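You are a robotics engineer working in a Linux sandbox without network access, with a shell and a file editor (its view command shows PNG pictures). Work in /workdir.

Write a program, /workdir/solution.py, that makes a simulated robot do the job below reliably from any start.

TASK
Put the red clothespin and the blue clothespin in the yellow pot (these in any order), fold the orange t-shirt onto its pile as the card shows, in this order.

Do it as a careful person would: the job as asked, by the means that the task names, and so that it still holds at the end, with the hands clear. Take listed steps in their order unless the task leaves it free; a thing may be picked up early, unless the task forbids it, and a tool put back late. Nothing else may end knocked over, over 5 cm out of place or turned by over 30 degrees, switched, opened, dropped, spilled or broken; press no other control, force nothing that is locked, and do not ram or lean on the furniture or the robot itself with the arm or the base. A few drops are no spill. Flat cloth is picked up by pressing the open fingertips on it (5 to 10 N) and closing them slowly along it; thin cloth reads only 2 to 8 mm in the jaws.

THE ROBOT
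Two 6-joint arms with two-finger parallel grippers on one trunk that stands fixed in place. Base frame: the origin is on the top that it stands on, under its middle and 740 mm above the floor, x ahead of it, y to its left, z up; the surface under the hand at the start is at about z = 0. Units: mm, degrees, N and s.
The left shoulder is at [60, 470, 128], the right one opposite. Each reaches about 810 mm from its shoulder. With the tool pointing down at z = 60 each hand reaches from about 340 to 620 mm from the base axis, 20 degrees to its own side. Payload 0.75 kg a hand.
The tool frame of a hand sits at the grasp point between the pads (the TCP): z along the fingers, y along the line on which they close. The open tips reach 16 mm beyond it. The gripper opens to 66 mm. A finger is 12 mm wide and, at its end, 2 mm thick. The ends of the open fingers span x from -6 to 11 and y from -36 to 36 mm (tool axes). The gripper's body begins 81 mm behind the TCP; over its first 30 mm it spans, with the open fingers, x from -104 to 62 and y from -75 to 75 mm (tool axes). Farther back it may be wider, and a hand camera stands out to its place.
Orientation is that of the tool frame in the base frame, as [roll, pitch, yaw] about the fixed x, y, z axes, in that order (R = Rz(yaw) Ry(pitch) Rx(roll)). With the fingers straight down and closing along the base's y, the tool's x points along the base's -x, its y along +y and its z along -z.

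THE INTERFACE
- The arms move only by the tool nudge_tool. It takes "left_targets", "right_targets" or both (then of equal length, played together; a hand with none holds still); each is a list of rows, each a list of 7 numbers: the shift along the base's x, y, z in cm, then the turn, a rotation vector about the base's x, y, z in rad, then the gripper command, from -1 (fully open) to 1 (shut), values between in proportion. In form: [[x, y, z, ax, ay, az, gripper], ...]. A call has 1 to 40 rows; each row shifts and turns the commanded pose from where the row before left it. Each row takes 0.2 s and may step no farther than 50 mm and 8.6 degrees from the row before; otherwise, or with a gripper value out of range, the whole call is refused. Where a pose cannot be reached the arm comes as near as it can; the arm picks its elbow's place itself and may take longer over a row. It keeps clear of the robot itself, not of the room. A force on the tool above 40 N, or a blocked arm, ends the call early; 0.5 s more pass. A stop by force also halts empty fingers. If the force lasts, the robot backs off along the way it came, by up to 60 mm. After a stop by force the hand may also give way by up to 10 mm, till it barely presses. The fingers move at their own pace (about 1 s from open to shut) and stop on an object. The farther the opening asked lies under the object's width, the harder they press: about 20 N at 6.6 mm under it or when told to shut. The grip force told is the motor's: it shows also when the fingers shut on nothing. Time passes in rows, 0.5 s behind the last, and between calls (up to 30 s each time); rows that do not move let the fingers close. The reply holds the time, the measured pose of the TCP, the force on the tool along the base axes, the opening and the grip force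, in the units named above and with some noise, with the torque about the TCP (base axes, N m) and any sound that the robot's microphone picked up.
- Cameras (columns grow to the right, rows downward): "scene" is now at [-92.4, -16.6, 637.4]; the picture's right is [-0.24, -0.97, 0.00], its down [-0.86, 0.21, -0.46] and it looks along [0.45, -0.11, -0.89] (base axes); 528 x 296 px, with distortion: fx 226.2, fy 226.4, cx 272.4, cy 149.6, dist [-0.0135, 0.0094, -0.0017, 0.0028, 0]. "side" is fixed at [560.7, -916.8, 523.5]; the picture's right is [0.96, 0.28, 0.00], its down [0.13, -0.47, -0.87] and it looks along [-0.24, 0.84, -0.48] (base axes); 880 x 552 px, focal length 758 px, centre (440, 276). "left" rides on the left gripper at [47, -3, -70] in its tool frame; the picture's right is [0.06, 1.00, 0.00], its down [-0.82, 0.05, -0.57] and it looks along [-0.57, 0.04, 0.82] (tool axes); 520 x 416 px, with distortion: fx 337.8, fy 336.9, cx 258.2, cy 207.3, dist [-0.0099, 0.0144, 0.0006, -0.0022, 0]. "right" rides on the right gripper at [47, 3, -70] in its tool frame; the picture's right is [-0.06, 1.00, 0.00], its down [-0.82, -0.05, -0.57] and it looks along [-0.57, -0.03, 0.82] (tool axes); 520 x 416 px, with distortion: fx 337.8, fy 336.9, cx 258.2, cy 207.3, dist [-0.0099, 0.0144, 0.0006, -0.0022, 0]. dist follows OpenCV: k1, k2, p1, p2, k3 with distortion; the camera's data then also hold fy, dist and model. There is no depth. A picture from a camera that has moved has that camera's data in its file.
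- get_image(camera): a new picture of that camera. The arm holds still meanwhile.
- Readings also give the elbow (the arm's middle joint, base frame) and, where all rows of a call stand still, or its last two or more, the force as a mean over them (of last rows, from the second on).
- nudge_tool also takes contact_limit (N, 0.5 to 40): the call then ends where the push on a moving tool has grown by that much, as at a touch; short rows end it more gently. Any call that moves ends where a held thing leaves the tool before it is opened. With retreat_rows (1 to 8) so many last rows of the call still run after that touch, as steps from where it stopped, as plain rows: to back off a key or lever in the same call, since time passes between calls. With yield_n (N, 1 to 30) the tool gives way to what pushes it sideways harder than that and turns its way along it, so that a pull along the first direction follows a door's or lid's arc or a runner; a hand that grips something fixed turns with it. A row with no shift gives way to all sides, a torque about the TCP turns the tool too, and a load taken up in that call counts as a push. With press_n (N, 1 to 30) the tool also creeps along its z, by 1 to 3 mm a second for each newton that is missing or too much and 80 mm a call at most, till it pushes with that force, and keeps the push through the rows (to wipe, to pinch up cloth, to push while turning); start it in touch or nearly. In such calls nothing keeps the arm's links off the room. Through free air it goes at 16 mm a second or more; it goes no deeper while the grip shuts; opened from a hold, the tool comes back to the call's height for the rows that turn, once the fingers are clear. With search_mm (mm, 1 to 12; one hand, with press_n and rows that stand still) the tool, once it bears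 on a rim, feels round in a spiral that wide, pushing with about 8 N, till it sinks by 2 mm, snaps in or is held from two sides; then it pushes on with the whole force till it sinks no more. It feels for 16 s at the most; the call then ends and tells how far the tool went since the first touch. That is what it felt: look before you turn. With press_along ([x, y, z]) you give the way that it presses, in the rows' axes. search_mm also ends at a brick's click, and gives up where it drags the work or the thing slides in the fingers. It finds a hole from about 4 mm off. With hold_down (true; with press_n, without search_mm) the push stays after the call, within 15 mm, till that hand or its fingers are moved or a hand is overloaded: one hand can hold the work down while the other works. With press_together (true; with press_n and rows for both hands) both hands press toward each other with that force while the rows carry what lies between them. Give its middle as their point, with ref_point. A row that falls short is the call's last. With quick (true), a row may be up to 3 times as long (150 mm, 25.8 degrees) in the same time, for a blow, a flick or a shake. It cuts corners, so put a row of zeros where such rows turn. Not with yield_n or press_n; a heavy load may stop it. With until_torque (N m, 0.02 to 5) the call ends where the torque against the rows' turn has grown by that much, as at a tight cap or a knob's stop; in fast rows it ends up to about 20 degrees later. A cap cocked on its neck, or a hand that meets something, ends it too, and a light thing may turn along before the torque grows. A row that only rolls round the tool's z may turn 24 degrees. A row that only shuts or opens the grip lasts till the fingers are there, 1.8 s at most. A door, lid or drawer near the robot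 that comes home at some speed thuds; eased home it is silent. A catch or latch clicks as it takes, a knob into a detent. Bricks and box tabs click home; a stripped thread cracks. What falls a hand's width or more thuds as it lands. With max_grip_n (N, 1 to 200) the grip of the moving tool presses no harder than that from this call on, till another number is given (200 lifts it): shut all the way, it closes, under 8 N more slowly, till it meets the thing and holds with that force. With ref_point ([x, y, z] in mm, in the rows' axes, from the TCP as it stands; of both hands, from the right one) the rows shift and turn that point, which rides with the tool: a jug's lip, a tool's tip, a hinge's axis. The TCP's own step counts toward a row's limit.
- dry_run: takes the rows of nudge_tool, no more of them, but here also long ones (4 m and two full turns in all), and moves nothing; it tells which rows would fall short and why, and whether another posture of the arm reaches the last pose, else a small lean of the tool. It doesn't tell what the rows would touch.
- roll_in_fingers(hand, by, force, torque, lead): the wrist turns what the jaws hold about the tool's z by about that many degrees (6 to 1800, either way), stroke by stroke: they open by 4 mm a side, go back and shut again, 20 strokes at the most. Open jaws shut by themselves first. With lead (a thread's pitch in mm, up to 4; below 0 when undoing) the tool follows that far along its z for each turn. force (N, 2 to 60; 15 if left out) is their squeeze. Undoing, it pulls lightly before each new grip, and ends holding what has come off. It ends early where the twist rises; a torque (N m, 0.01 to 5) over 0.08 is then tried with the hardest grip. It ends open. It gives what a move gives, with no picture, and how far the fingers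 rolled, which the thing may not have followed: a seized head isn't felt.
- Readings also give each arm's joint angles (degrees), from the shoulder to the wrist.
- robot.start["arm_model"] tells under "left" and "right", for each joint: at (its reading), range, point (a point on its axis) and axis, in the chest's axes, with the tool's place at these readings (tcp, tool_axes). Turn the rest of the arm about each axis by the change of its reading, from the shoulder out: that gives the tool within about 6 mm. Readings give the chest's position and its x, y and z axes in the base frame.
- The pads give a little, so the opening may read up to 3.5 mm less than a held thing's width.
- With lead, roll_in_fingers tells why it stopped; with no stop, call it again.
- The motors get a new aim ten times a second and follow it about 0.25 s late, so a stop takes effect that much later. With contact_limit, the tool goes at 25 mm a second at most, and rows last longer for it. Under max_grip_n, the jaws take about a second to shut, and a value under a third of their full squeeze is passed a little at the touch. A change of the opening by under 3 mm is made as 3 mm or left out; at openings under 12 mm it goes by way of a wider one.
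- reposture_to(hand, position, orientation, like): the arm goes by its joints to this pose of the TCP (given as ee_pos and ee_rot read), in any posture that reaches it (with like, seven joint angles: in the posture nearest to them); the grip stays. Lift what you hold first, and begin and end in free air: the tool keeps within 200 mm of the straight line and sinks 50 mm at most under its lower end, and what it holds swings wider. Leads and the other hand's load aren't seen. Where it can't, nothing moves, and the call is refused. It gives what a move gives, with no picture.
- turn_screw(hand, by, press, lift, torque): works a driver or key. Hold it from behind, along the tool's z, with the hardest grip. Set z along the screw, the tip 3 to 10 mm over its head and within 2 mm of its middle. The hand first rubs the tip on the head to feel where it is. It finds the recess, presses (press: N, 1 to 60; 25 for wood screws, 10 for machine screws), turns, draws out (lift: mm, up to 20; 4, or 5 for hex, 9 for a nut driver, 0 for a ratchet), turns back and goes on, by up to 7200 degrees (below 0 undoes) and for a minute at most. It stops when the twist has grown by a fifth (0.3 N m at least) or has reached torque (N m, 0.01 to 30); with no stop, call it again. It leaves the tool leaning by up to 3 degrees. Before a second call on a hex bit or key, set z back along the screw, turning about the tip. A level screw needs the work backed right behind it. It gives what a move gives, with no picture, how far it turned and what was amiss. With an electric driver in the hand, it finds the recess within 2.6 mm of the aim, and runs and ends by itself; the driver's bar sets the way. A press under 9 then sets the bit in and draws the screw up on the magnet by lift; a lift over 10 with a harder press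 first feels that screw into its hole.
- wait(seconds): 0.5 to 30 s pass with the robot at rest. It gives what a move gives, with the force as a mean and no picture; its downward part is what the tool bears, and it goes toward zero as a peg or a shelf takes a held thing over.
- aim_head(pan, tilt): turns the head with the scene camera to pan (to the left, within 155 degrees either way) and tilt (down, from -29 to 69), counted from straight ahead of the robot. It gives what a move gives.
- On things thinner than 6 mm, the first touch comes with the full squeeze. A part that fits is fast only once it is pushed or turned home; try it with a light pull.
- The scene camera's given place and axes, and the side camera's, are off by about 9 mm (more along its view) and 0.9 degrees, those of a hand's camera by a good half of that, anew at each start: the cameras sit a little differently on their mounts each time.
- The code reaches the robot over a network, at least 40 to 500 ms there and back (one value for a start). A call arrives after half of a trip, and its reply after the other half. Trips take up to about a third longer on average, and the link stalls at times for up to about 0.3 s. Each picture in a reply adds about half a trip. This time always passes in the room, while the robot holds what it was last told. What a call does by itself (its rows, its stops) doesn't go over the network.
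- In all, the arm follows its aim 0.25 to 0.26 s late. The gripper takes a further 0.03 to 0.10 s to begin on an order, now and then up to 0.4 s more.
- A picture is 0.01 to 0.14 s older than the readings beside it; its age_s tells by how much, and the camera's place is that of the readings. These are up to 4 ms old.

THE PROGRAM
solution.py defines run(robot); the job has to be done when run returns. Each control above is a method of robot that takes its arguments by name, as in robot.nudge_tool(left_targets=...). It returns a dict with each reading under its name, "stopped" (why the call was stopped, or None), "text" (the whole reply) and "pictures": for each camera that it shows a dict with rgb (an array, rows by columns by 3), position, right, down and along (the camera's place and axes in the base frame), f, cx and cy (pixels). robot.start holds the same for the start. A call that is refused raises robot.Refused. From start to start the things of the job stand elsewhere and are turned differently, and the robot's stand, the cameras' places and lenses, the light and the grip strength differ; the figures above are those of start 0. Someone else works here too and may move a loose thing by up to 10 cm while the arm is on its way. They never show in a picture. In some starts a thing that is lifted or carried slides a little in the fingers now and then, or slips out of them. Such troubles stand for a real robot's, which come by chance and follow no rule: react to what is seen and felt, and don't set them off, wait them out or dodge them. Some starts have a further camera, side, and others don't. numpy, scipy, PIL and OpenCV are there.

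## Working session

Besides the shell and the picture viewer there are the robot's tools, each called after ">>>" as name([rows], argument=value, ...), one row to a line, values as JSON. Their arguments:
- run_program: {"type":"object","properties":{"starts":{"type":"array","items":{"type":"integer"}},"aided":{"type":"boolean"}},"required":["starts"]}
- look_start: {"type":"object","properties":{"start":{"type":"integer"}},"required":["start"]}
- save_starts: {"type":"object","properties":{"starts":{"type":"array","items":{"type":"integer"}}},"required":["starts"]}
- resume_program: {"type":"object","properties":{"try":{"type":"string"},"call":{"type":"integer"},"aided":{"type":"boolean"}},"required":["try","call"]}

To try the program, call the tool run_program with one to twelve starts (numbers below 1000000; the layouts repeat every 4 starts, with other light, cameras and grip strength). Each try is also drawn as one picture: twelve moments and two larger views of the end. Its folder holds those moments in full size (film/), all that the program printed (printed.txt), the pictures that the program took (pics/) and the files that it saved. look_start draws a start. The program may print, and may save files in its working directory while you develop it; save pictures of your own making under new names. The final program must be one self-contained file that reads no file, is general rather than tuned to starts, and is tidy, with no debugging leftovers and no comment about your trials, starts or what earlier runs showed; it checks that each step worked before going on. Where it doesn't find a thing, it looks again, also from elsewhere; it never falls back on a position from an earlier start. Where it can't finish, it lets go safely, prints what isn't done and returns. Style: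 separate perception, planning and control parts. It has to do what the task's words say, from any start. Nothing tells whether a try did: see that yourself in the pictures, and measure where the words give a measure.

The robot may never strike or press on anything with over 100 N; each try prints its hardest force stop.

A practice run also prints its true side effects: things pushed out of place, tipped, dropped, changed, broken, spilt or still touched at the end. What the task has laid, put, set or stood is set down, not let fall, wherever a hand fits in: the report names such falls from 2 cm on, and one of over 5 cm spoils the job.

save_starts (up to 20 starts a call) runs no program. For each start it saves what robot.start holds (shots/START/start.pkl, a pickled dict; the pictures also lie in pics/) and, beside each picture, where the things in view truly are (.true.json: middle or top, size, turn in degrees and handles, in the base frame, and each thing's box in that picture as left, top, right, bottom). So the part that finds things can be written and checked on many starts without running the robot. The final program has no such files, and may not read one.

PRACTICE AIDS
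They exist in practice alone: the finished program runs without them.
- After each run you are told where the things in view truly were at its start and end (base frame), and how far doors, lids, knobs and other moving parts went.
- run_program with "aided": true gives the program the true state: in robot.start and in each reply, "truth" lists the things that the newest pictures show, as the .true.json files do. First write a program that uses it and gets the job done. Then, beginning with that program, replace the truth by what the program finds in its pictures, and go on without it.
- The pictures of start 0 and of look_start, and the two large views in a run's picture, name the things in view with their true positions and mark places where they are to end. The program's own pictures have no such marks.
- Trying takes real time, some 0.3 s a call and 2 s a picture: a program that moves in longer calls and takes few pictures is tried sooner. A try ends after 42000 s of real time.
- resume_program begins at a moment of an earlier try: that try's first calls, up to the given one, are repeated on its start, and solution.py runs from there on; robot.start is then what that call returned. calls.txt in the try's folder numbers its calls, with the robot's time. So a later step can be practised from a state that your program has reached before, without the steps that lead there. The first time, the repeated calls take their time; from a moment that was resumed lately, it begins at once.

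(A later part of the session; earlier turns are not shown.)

>>> run_program(starts=[72,73,74,75,76,77,78,79,80,81,82,83], aided=true)

```text
start 72: the program ran to its end; ended at 304 s after 212 calls; force stops 0; side effects: none; picture: runs/030_start72/film.png
truly, at the start (base frame, mm): red clothespin middle [393.0, -392.0, 9.0], turned 75.0 degrees; yellow pot top [259.0, -334.0, 4.0], turned 101.0 degrees; blue clothespin middle [389.0, -339.0, 9.0], turned 91.0 degrees; orange t-shirt middle [283.0, -14.0, 33.0], its own corners (two of the hem, then the upper outer ends) [[362.0, -7.0, 1.0], [290.0, -19.0, 1.0], [232.0, 85.0, 1.0], [337.0, -90.0, 1.0]], the middle of its top edge [197.0, 9.0, 5.0], 20% lying open; folded green t-shirt middle [298.0, 400.0, 31.0], turned 88.0 degrees; pot middle [259.0, -334.0, 20.0], turned 101.0 degrees; folded blue t-shirt middle [288.0, 399.0, 10.0], turned 85.0 degrees; cartridge tray middle [215.0, -400.0, -183.0], turned 90.0 degrees
truly, at the end (base frame, mm): red clothespin middle [266.0, -351.0, 13.0], turned 99.0 degrees; yellow pot top [259.0, -334.0, 4.0], turned 101.0 degrees; blue clothespin middle [257.0, -320.0, 13.0], turned 100.0 degrees; orange t-shirt middle [299.0, 416.0, 57.0], its own corners (two of the hem, then the upper outer ends) [[206.0, 384.0, 43.0], [220.0, 451.0, 49.0], [242.0, 488.0, 56.0], [237.0, 404.0, 69.0]], the middle of its top edge [185.0, 425.0, 43.0], 26% lying open; folded green t-shirt middle [296.0, 414.0, 31.0], turned 86.0 degrees; pot middle [259.0, -334.0, 20.0], turned 101.0 degrees; folded blue t-shirt middle [285.0, 414.0, 10.0], turned 86.0 degrees
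truly, parts that move: green mailer left inner wall turns from 90 (shut) to 0 (open) degrees: 0 at the start, 0 to 0 on the way, 0 at the end; green mailer left wall top turns from 90 (shut) to 0 (open) degrees: 0 at the start, 0 to 0 on the way, 0 at the end; green mailer left front ear turns from 90 (shut) to 0 (open) degrees: -0 at the start, -0 to -0 on the way, -0 at the end; green mailer left outer wall turns from 90 (shut) to 0 (open) degrees: -0 at the start, -0 to -0 on the way, -0 at the end; green mailer right outer wall turns from 90 (shut) to 0 (open) degrees: -0 at the start, -0 to -0 on the way, -0 at the end; green mailer right wall top turns from 90 (shut) to 0 (open) degrees: 0 at the start, 0 to 0 on the way, 0 at the end; green mailer front wall turns from 90 (shut) to 0 (open) degrees: 0 at the start, 0 to 0 on the way, 0 at the end; green mailer right inner wall turns from 90 (shut) to 0 (open) degrees: 0 at the start, 0 to 0 on the way, 0 at the end

start 73: the program ran to its end; ended at 555 s after 310 calls; force stops 0; side effects: none; picture: runs/030_start73/film.png
truly, at the start (base frame, mm): red clothespin middle [408.0, -382.0, 9.0], turned 75.0 degrees; yellow pot top [251.0, -377.0, 4.0], turned 71.0 degrees; blue clothespin middle [385.0, -325.0, 9.0], turned 90.0 degrees; orange t-shirt middle [284.0, -12.0, 34.0], its own corners (two of the hem, then the upper outer ends) [[278.0, -53.0, 1.0], [258.0, -3.0, 2.0], [277.0, 103.0, 1.0], [343.0, -49.0, 1.0]], the middle of its top edge [276.0, 24.0, 44.0], 18% lying open; folded green t-shirt middle [318.0, 414.0, 31.0], turned 73.0 degrees; folded blue t-shirt middle [308.0, 412.0, 10.0], turned 70.0 degrees; pot middle [251.0, -377.0, 20.0], turned 71.0 degrees
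truly, at the end (base frame, mm): red clothespin middle [247.0, -399.0, 13.0], turned 70.0 degrees; yellow pot top [251.0, -378.0, 4.0], turned 70.0 degrees; blue clothespin middle [262.0, -366.0, 13.0], turned 69.0 degrees; orange t-shirt middle [229.0, -32.0, 4.0], its own corners (two of the hem, then the upper outer ends) [[367.0, 193.0, 2.0], [95.0, 194.0, 4.0], [109.0, -169.0, 9.0], [466.0, -129.0, 3.0]], the middle of its top edge [223.0, -222.0, 2.0], 92% lying open; folded green t-shirt middle [332.0, 411.0, 31.0], turned 57.0 degrees; folded blue t-shirt middle [323.0, 408.0, 10.0], turned 57.0 degrees; pot middle [251.0, -378.0, 20.0], turned 70.0 degrees; green mailer front wall middle [288.0, 190.0, -373.0], turned to 0.0 degrees (shut 90.0, open 0.0); drawer tub middle [276.0, -180.0, -357.0], turned 90.0 degrees; green mailer left front ear middle [287.0, 81.0, -373.0], turned to -0.0 degrees (shut 90.0, open 0.0); green mailer right front ear middle [287.0, 299.0, -373.0], turned to -0.0 degrees (shut 90.0, open 0.0); green mailer middle [205.0, 190.0, -373.0], turned 90.0 degrees
truly, parts that move: green mailer left inner wall turns from 90 (shut) to 0 (open) degrees: 0 at the start, 0 to 0 on the way, 0 at the end; green mailer left wall top turns from 90 (shut) to 0 (open) degrees: 0 at the start, 0 to 0 on the way, 0 at the end; green mailer left front ear turns from 90 (shut) to 0 (open) degrees: -0 at the start, -0 to -0 on the way, -0 at the end; green mailer left outer wall turns from 90 (shut) to 0 (open) degrees: -0 at the start, -0 to -0 on the way, -0 at the end; green mailer right outer wall turns from 90 (shut) to 0 (open) degrees: -0 at the start, -0 to -0 on the way, -0 at the end; green mailer right wall top turns from 90 (shut) to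 0 (open) degrees: 0 at the start, 0 to 0 on the way, 0 at the end; green mailer front wall turns from 90 (shut) to 0 (open) degrees: 0 at the start, 0 to 0 on the way, 0 at the end; green mailer right inner wall turns from 90 (shut) to 0 (open) degrees: 0 at the start, 0 to 0 on the way, 0 at the end

start 74: the program ran to its end; ended at 578 s after 352 calls; force stops 0; side effects: tee pile was pushed out of place; child tee is still touched; picture: runs/030_start74/film.png
truly, at the start (base frame, mm): red clothespin middle [404.0, -373.0, 9.0], turned 99.0 degrees; yellow pot top [251.0, -357.0, 4.0], turned 81.0 degrees; blue clothespin middle [386.0, -312.0, 9.0], turned 82.0 degrees; orange t-shirt middle [287.0, 14.0, 33.0], its own corners (two of the hem, then the upper outer ends) [[208.0, 7.0, 1.0], [280.0, 19.0, 1.0], [338.0, -85.0, 1.0], [233.0, 90.0, 1.0]], the middle of its top edge [373.0, -9.0, 5.0], 20% lying open; pot middle [251.0, -357.0, 20.0], turned 81.0 degrees
truly, at the end (base frame, mm): red clothespin middle [248.0, -366.0, 13.0], turned 89.0 degrees; orange t-shirt middle [265.0, -124.0, 15.0], its own corners (two of the hem, then the upper outer ends) [[275.0, -138.0, 37.0], [261.0, -145.0, 50.0], [331.0, -170.0, 12.0], [244.0, -182.0, 7.0]], the middle of its top edge [266.0, -233.0, 2.0], 24% lying open; folded blue t-shirt middle [289.0, 134.0, 10.0], turned 77.0 degrees; folded green t-shirt middle [300.0, 131.0, 31.0], turned 77.0 degrees; pot middle [251.0, -357.0, 20.0], turned 81.0 degrees; folding card middle [-160.0, 28.0, 133.0], turned 91.0 degrees; drawer tub middle [275.0, -180.0, -357.0], turned 90.0 degrees

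start 75: the program ran to its end; ended at 607 s after 360 calls; force stops 0; side effects: child tee is still touched; picture: runs/030_start75/film.png
truly, at the start (base frame, mm): red clothespin middle [345.0, -358.0, 9.0], turned 103.0 degrees; yellow pot top [180.0, -294.0, 4.0], turned 83.0 degrees; blue clothespin middle [332.0, -272.0, 9.0], turned 76.0 degrees; orange t-shirt middle [236.0, 61.0, 34.0], its own corners (two of the hem, then the upper outer ends) [[242.0, 103.0, 1.0], [262.0, 53.0, 2.0], [243.0, -53.0, 1.0], [177.0, 99.0, 1.0]], the middle of its top edge [244.0, 26.0, 44.0], 18% lying open; folded green t-shirt middle [334.0, 453.0, 31.0], turned 93.0 degrees; folded blue t-shirt middle [324.0, 448.0, 10.0], turned 90.0 degrees; pot middle [180.0, -294.0, 20.0], turned 83.0 degrees
truly, at the end (base frame, mm): red clothespin middle [175.0, -312.0, 13.0], turned 86.0 degrees; yellow pot top [180.0, -294.0, 4.0], turned 83.0 degrees; blue clothespin middle [185.0, -280.0, 13.0], turned 85.0 degrees; orange t-shirt middle [250.0, -38.0, 8.0], its own corners (two of the hem, then the upper outer ends) [[252.0, 187.0, 5.0], [252.0, 180.0, 12.0], [294.0, -172.0, 15.0], [250.0, -182.0, 4.0]], the middle of its top edge [252.0, -231.0, 2.0], 46% lying open; pot middle [180.0, -294.0, 20.0], turned 83.0 degrees; folded blue t-shirt middle [314.0, 460.0, 10.0], turned 92.0 degrees; folded green t-shirt middle [327.0, 467.0, 31.0], turned 92.0 degrees

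start 76: the program ran to its end; ended at 484 s after 297 calls; force stops 0; side effects: child tee is still touched; picture: runs/030_start76/film.png
truly, at the start (base frame, mm): red clothespin middle [393.0, -392.0, 9.0], turned 75.0 degrees; yellow pot top [259.0, -334.0, 4.0], turned 101.0 degrees; blue clothespin middle [389.0, -339.0, 9.0], turned 91.0 degrees; orange t-shirt middle [283.0, -14.0, 33.0], its own corners (two of the hem, then the upper outer ends) [[362.0, -7.0, 1.0], [290.0, -19.0, 1.0], [232.0, 85.0, 1.0], [337.0, -90.0, 1.0]], the middle of its top edge [197.0, 9.0, 5.0], 20% lying open; pot middle [259.0, -334.0, 20.0], turned 101.0 degrees; folded green t-shirt middle [298.0, 400.0, 31.0], turned 88.0 degrees; folded blue t-shirt middle [288.0, 399.0, 10.0], turned 85.0 degrees; folding card middle [-160.0, 5.0, 133.0], turned 91.0 degrees
truly, at the end (base frame, mm): red clothespin middle [264.0, -351.0, 13.0], turned 99.0 degrees; yellow pot top [259.0, -334.0, 4.0], turned 101.0 degrees; blue clothespin middle [254.0, -319.0, 13.0], turned 98.0 degrees; orange t-shirt middle [228.0, -27.0, 4.0], its own corners (two of the hem, then the upper outer ends) [[96.0, 196.0, 10.0], [355.0, 206.0, 2.0], [470.0, -120.0, 6.0], [100.0, -161.0, 9.0]], the middle of its top edge [235.0, -222.0, 2.0], 90% lying open; pot middle [259.0, -334.0, 20.0], turned 101.0 degrees; folding card middle [-160.0, 5.0, 133.0], turned 91.0 degrees; folded blue t-shirt middle [288.0, 399.0, 10.0], turned 85.0 degrees; folded green t-shirt middle [298.0, 400.0, 31.0], turned 88.0 degrees

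start 77: the program ran to its end; ended at 443 s after 284 calls; force stops 0; side effects: none; picture: runs/030_start77/film.png
truly, at the start (base frame, mm): red clothespin middle [408.0, -382.0, 9.0], turned 75.0 degrees; yellow pot top [251.0, -377.0, 4.0], turned 71.0 degrees; blue clothespin middle [385.0, -325.0, 9.0], turned 90.0 degrees; orange t-shirt middle [284.0, -12.0, 34.0], its own corners (two of the hem, then the upper outer ends) [[278.0, -53.0, 1.0], [258.0, -3.0, 2.0], [277.0, 103.0, 1.0], [343.0, -49.0, 1.0]], the middle of its top edge [276.0, 24.0, 44.0], 18% lying open; folded green t-shirt middle [318.0, 414.0, 31.0], turned 73.0 degrees; pot middle [251.0, -377.0, 20.0], turned 71.0 degrees; folded blue t-shirt middle [308.0, 412.0, 10.0], turned 70.0 degrees; mesh strainer middle [300.0, -485.0, -175.0], turned 90.0 degrees; cartridge tray middle [215.0, -400.0, -183.0], turned 90.0 degrees
truly, at the end (base frame, mm): red clothespin middle [248.0, -396.0, 13.0], turned 70.0 degrees; yellow pot top [251.0, -377.0, 4.0], turned 71.0 degrees; blue clothespin middle [254.0, -364.0, 13.0], turned 71.0 degrees; orange t-shirt middle [328.0, 420.0, 59.0], its own corners (two of the hem, then the upper outer ends) [[234.0, 425.0, 43.0], [271.0, 484.0, 50.0], [309.0, 503.0, 63.0], [252.0, 432.0, 62.0]], the middle of its top edge [224.0, 466.0, 43.0], 26% lying open; folded green t-shirt middle [321.0, 420.0, 31.0], turned 67.0 degrees; pot middle [251.0, -377.0, 20.0], turned 71.0 degrees; folded blue t-shirt middle [311.0, 418.0, 10.0], turned 67.0 degrees
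truly, parts that move: green mailer left inner wall turns from 90 (shut) to 0 (open) degrees: 0 at the start, 0 to 0 on the way, 0 at the end; green mailer left front ear turns from 90 (shut) to 0 (open) degrees: -0 at the start, -0 to -0 on the way, -0 at the end; green mailer left wall top turns from 90 (shut) to 0 (open) degrees: 0 at the start, 0 to 0 on the way, 0 at the end; green mailer left outer wall turns from 90 (shut) to 0 (open) degrees: -0 at the start, -0 to -0 on the way, -0 at the end; green mailer front wall turns from 90 (shut) to 0 (open) degrees: 0 at the start, 0 to 0 on the way, 0 at the end; green mailer right outer wall turns from 90 (shut) to 0 (open) degrees: -0 at the start, -0 to -0 on the way, -0 at the end; green mailer right wall top turns from 90 (shut) to 0 (open) degrees: 0 at the start, 0 to 0 on the way, 0 at the end; green mailer right front ear turns from 90 (shut) to 0 (open) degrees: -0 at the start, -0 to -0 on the way, -0 at the end

start 78: the program ran to its end; ended at 464 s after 265 calls; force stops 0; side effects: none; picture: runs/030_start78/film.png
truly, at the start (base frame, mm): red clothespin middle [404.0, -373.0, 9.0], turned 99.0 degrees; yellow pot top [251.0, -357.0, 4.0], turned 81.0 degrees; blue clothespin middle [386.0, -312.0, 9.0], turned 82.0 degrees; orange t-shirt middle [287.0, 14.0, 33.0], its own corners (two of the hem, then the upper outer ends) [[208.0, 7.0, 1.0], [280.0, 19.0, 1.0], [338.0, -85.0, 1.0], [233.0, 90.0, 1.0]], the middle of its top edge [373.0, -9.0, 5.0], 20% lying open; pot middle [251.0, -357.0, 20.0], turned 81.0 degrees
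truly, at the end (base frame, mm): red clothespin middle [247.0, -367.0, 13.0], turned 87.0 degrees; yellow pot top [251.0, -357.0, 4.0], turned 81.0 degrees; blue clothespin middle [252.0, -338.0, 13.0], turned 86.0 degrees; orange t-shirt middle [366.0, 428.0, 55.0], its own corners (two of the hem, then the upper outer ends) [[263.0, 384.0, 47.0], [278.0, 489.0, 52.0], [306.0, 486.0, 65.0], [303.0, 411.0, 60.0]], the middle of its top edge [255.0, 426.0, 43.0], 28% lying open; pot middle [251.0, -357.0, 20.0], turned 81.0 degrees; folded green t-shirt middle [360.0, 425.0, 31.0], turned 84.0 degrees; folded blue t-shirt middle [349.0, 426.0, 10.0], turned 84.0 degrees

start 79: the program ran to its end; ended at 542 s after 356 calls; force stops 0; side effects: child tee is still touched; picture: runs/030_start79/film.png
truly, at the start (base frame, mm): red clothespin middle [345.0, -358.0, 9.0], turned 103.0 degrees; yellow pot top [180.0, -294.0, 4.0], turned 83.0 degrees; blue clothespin middle [332.0, -272.0, 9.0], turned 76.0 degrees; orange t-shirt middle [236.0, 61.0, 34.0], its own corners (two of the hem, then the upper outer ends) [[242.0, 103.0, 1.0], [262.0, 53.0, 2.0], [243.0, -53.0, 1.0], [177.0, 99.0, 1.0]], the middle of its top edge [244.0, 26.0, 44.0], 18% lying open; pot middle [180.0, -294.0, 20.0], turned 83.0 degrees; trim tray middle [165.0, -70.0, -183.0], turned 90.0 degrees
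truly, at the end (base frame, mm): red clothespin middle [176.0, -313.0, 13.0], turned 88.0 degrees; yellow pot top [180.0, -294.0, 4.0], turned 83.0 degrees; blue clothespin middle [185.0, -280.0, 13.0], turned 87.0 degrees; orange t-shirt middle [252.0, 64.0, 7.0], its own corners (two of the hem, then the upper outer ends) [[289.0, -193.0, 15.0], [342.0, -40.0, 13.0], [193.0, 262.0, 8.0], [449.0, 76.0, 3.0]], the middle of its top edge [252.0, 243.0, 2.0], 60% lying open; folded green t-shirt middle [327.0, 460.0, 31.0], turned 93.0 degrees; folded blue t-shirt middle [314.0, 453.0, 10.0], turned 92.0 degrees; detergent parts tray middle [165.0, 210.0, -183.0], turned 90.0 degrees; trim tray middle [165.0, -70.0, -183.0], turned 90.0 degrees; green mailer left front ear middle [237.0, 131.0, -373.0], turned to -0.0 degrees (shut 90.0, open 0.0)
truly, parts that move: green mailer left front ear turns from 90 (shut) to 0 (open) degrees: -0 at the start, -0 to -0 on the way, -0 at the end; green mailer left inner wall turns from 90 (shut) to 0 (open) degrees: 0 at the start, 0 to 0 on the way, 0 at the end; green mailer left wall top turns from 90 (shut) to 0 (open) degrees: 0 at the start, 0 to 0 on the way, 0 at the end; green mailer left outer wall turns from 90 (shut) to 0 (open) degrees: -0 at the start, -0 to -0 on the way, -0 at the end; green mailer front wall turns from 90 (shut) to 0 (open) degrees: 0 at the start, 0 to 0 on the way, 0 at the end; green mailer right front ear turns from 90 (shut) to 0 (open) degrees: -0 at the start, -0 to -0 on the way, -0 at the end; green mailer right outer wall turns from 90 (shut) to 0 (open) degrees: -0 at the start, -0 to -0 on the way, -0 at the end; green mailer right wall top turns from 90 (shut) to 0 (open) degrees: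 0 at the start, 0 to 0 on the way, 0 at the end

start 80: the program ran to its end; ended at 409 s after 291 calls; force stops 0; side effects: none; picture: runs/030_start80/film.png
truly, at the start (base frame, mm): red clothespin middle [393.0, -392.0, 9.0], turned 75.0 degrees; yellow pot top [259.0, -334.0, 4.0], turned 101.0 degrees; blue clothespin middle [389.0, -338.0, 9.0], turned 91.0 degrees; orange t-shirt middle [283.0, -14.0, 33.0], its own corners (two of the hem, then the upper outer ends) [[362.0, -7.0, 1.0], [290.0, -19.0, 1.0], [232.0, 85.0, 1.0], [337.0, -90.0, 1.0]], the middle of its top edge [197.0, 9.0, 5.0], 20% lying open; folded green t-shirt middle [298.0, 400.0, 31.0], turned 88.0 degrees; folded blue t-shirt middle [288.0, 399.0, 10.0], turned 85.0 degrees; pot middle [259.0, -334.0, 20.0], turned 101.0 degrees; softener parts tray middle [215.0, 440.0, -182.0], turned 90.0 degrees
truly, at the end (base frame, mm): red clothespin middle [265.0, -352.0, 13.0], turned 99.0 degrees; yellow pot top [259.0, -334.0, 4.0], turned 101.0 degrees; blue clothespin middle [255.0, -319.0, 13.0], turned 99.0 degrees; orange t-shirt middle [301.0, 413.0, 56.0], its own corners (two of the hem, then the upper outer ends) [[200.0, 351.0, 44.0], [201.0, 442.0, 55.0], [250.0, 479.0, 61.0], [228.0, 407.0, 64.0]], the middle of its top edge [192.0, 417.0, 47.0], 25% lying open; folded green t-shirt middle [299.0, 414.0, 31.0], turned 86.0 degrees; pot middle [259.0, -334.0, 20.0], turned 101.0 degrees; folded blue t-shirt middle [288.0, 414.0, 10.0], turned 85.0 degrees
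truly, parts that move: green mailer left inner wall turns from 90 (shut) to 0 (open) degrees: 0 at the start, 0 to 0 on the way, 0 at the end; green mailer left wall top turns from 90 (shut) to 0 (open) degrees: 0 at the start, 0 to 0 on the way, 0 at the end; green mailer left front ear turns from 90 (shut) to 0 (open) degrees: -0 at the start, -0 to -0 on the way, -0 at the end; green mailer left outer wall turns from 90 (shut) to 0 (open) degrees: -0 at the start, -0 to -0 on the way, -0 at the end; green mailer front wall turns from 90 (shut) to 0 (open) degrees: 0 at the start, 0 to 0 on the way, 0 at the end; green mailer right outer wall turns from 90 (shut) to 0 (open) degrees: -0 at the start, -0 to -0 on the way, -0 at the end; green mailer right wall top turns from 90 (shut) to 0 (open) degrees: 0 at the start, 0 to 0 on the way, 0 at the end; green mailer right inner wall turns from 90 (shut) to 0 (open) degrees: 0 at the start, 0 to 0 on the way, 0 at the end

start 81: the program ran to its end; ended at 320 s after 226 calls; force stops 0; side effects: none; picture: runs/030_start81/film.png
truly, at the start (base frame, mm): red clothespin middle [408.0, -382.0, 9.0], turned 75.0 degrees; yellow pot top [251.0, -377.0, 4.0], turned 71.0 degrees; blue clothespin middle [385.0, -325.0, 9.0], turned 90.0 degrees; orange t-shirt middle [284.0, -12.0, 34.0], its own corners (two of the hem, then the upper outer ends) [[278.0, -53.0, 1.0], [258.0, -3.0, 2.0], [277.0, 103.0, 1.0], [343.0, -49.0, 1.0]], the middle of its top edge [276.0, 24.0, 44.0], 18% lying open; folded green t-shirt middle [318.0, 414.0, 31.0], turned 73.0 degrees; folded blue t-shirt middle [308.0, 412.0, 10.0], turned 70.0 degrees; pot middle [251.0, -377.0, 20.0], turned 71.0 degrees
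truly, at the end (base frame, mm): red clothespin middle [245.0, -398.0, 13.0], turned 70.0 degrees; yellow pot top [251.0, -378.0, 4.0], turned 70.0 degrees; blue clothespin middle [259.0, -366.0, 13.0], turned 69.0 degrees; orange t-shirt middle [347.0, 422.0, 56.0], its own corners (two of the hem, then the upper outer ends) [[227.0, 420.0, 43.0], [261.0, 486.0, 47.0], [341.0, 498.0, 61.0], [292.0, 416.0, 55.0]], the middle of its top edge [253.0, 475.0, 48.0], 24% lying open; pot middle [251.0, -378.0, 20.0], turned 70.0 degrees; folded green t-shirt middle [328.0, 421.0, 31.0], turned 67.0 degrees; folded blue t-shirt middle [318.0, 420.0, 10.0], turned 66.0 degrees

start 82: the program ran to its end; ended at 623 s after 379 calls; force stops 0; side effects: child tee is still touched; picture: runs/030_start82/film.png
truly, at the start (base frame, mm): red clothespin middle [405.0, -373.0, 9.0], turned 99.0 degrees; yellow pot top [251.0, -357.0, 4.0], turned 81.0 degrees; blue clothespin middle [386.0, -312.0, 9.0], turned 82.0 degrees; orange t-shirt middle [287.0, 14.0, 33.0], its own corners (two of the hem, then the upper outer ends) [[208.0, 7.0, 1.0], [280.0, 19.0, 1.0], [338.0, -85.0, 1.0], [233.0, 90.0, 1.0]], the middle of its top edge [373.0, -9.0, 5.0], 20% lying open; pot middle [251.0, -357.0, 20.0], turned 81.0 degrees; cartridge tray middle [215.0, -400.0, -183.0], turned 90.0 degrees; folding card middle [-160.0, 28.0, 133.0], turned 91.0 degrees
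truly, at the end (base frame, mm): red clothespin middle [247.0, -369.0, 13.0], turned 85.0 degrees; blue clothespin middle [254.0, -336.0, 13.0], turned 85.0 degrees; orange t-shirt middle [257.0, -118.0, 13.0], its own corners (two of the hem, then the upper outer ends) [[261.0, -145.0, 35.0], [260.0, -142.0, 45.0], [310.0, -176.0, 12.0], [218.0, -162.0, 13.0]], the middle of its top edge [255.0, -232.0, 2.0], 26% lying open; pot middle [251.0, -356.0, 20.0], turned 81.0 degrees; cartridge tray middle [215.0, -400.0, -183.0], turned 90.0 degrees; folding card middle [-160.0, 28.0, 133.0], turned 91.0 degrees; drawer tub middle [276.0, -180.0, -357.0], turned 90.0 degrees; arm tray middle [-75.0, -400.0, -183.0], turned 90.0 degrees
truly, parts that move: green mailer left inner wall turns from 90 (shut) to 0 (open) degrees: 0 at the start, 0 to 0 on the way, 0 at the end; green mailer left front ear turns from 90 (shut) to 0 (open) degrees: -0 at the start, -0 to -0 on the way, -0 at the end; green mailer left outer wall turns from 90 (shut) to 0 (open) degrees: -0 at the start, -0 to -0 on the way, -0 at the end; green mailer front wall turns from 90 (shut) to 0 (open) degrees: 0 at the start, 0 to 0 on the way, 0 at the end; green mailer right outer wall turns from 90 (shut) to 0 (open) degrees: -0 at the start, -0 to -0 on the way, -0 at the end; green mailer right inner wall turns from 90 (shut) to 0 (open) degrees: 0 at the start, 0 to 0 on the way, 0 at the end; green mailer right front ear turns from 90 (shut) to 0 (open) degrees: -0 at the start, -0 to -0 on the way, -0 at the end

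start 83: the program ran to its end; ended at 436 s after 245 calls; force stops 0; side effects: none; picture: runs/030_start83/film.png
truly, at the start (base frame, mm): red clothespin middle [345.0, -358.0, 9.0], turned 103.0 degrees; yellow pot top [180.0, -294.0, 4.0], turned 83.0 degrees; blue clothespin middle [332.0, -272.0, 9.0], turned 76.0 degrees; orange t-shirt middle [236.0, 62.0, 34.0], its own corners (two of the hem, then the upper outer ends) [[242.0, 103.0, 1.0], [262.0, 53.0, 2.0], [243.0, -53.0, 1.0], [177.0, 99.0, 1.0]], the middle of its top edge [244.0, 26.0, 44.0], 18% lying open; folded green t-shirt middle [334.0, 453.0, 31.0], turned 93.0 degrees; folded blue t-shirt middle [324.0, 448.0, 10.0], turned 90.0 degrees; pot middle [180.0, -294.0, 20.0], turned 83.0 degrees
truly, at the end (base frame, mm): red clothespin middle [175.0, -314.0, 13.0], turned 84.0 degrees; yellow pot top [180.0, -294.0, 4.0], turned 83.0 degrees; blue clothespin middle [181.0, -282.0, 13.0], turned 84.0 degrees; orange t-shirt middle [328.0, 477.0, 59.0], its own corners (two of the hem, then the upper outer ends) [[234.0, 428.0, 43.0], [248.0, 513.0, 48.0], [267.0, 514.0, 63.0], [258.0, 473.0, 65.0]], the middle of its top edge [214.0, 473.0, 46.0], 26% lying open; folded green t-shirt middle [323.0, 468.0, 31.0], turned 90.0 degrees; pot middle [180.0, -294.0, 20.0], turned 83.0 degrees; folded blue t-shirt middle [312.0, 465.0, 10.0], turned 90.0 degrees
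truly, parts that move: green mailer left front ear turns from 90 (shut) to 0 (open) degrees: -0 at the start, -0 to -0 on the way, -0 at the end; green mailer left outer wall turns from 90 (shut) to 0 (open) degrees: -0 at the start, -0 to -0 on the way, -0 at the end; green mailer front wall turns from 90 (shut) to 0 (open) degrees: 0 at the start, 0 to 0 on the way, 0 at the end; green mailer right outer wall turns from 90 (shut) to 0 (open) degrees: -0 at the start, -0 to -0 on the way, -0 at the end; green mailer right front ear turns from 90 (shut) to 0 (open) degrees: -0 at the start, -0 to -0 on the way, -0 at the end
```

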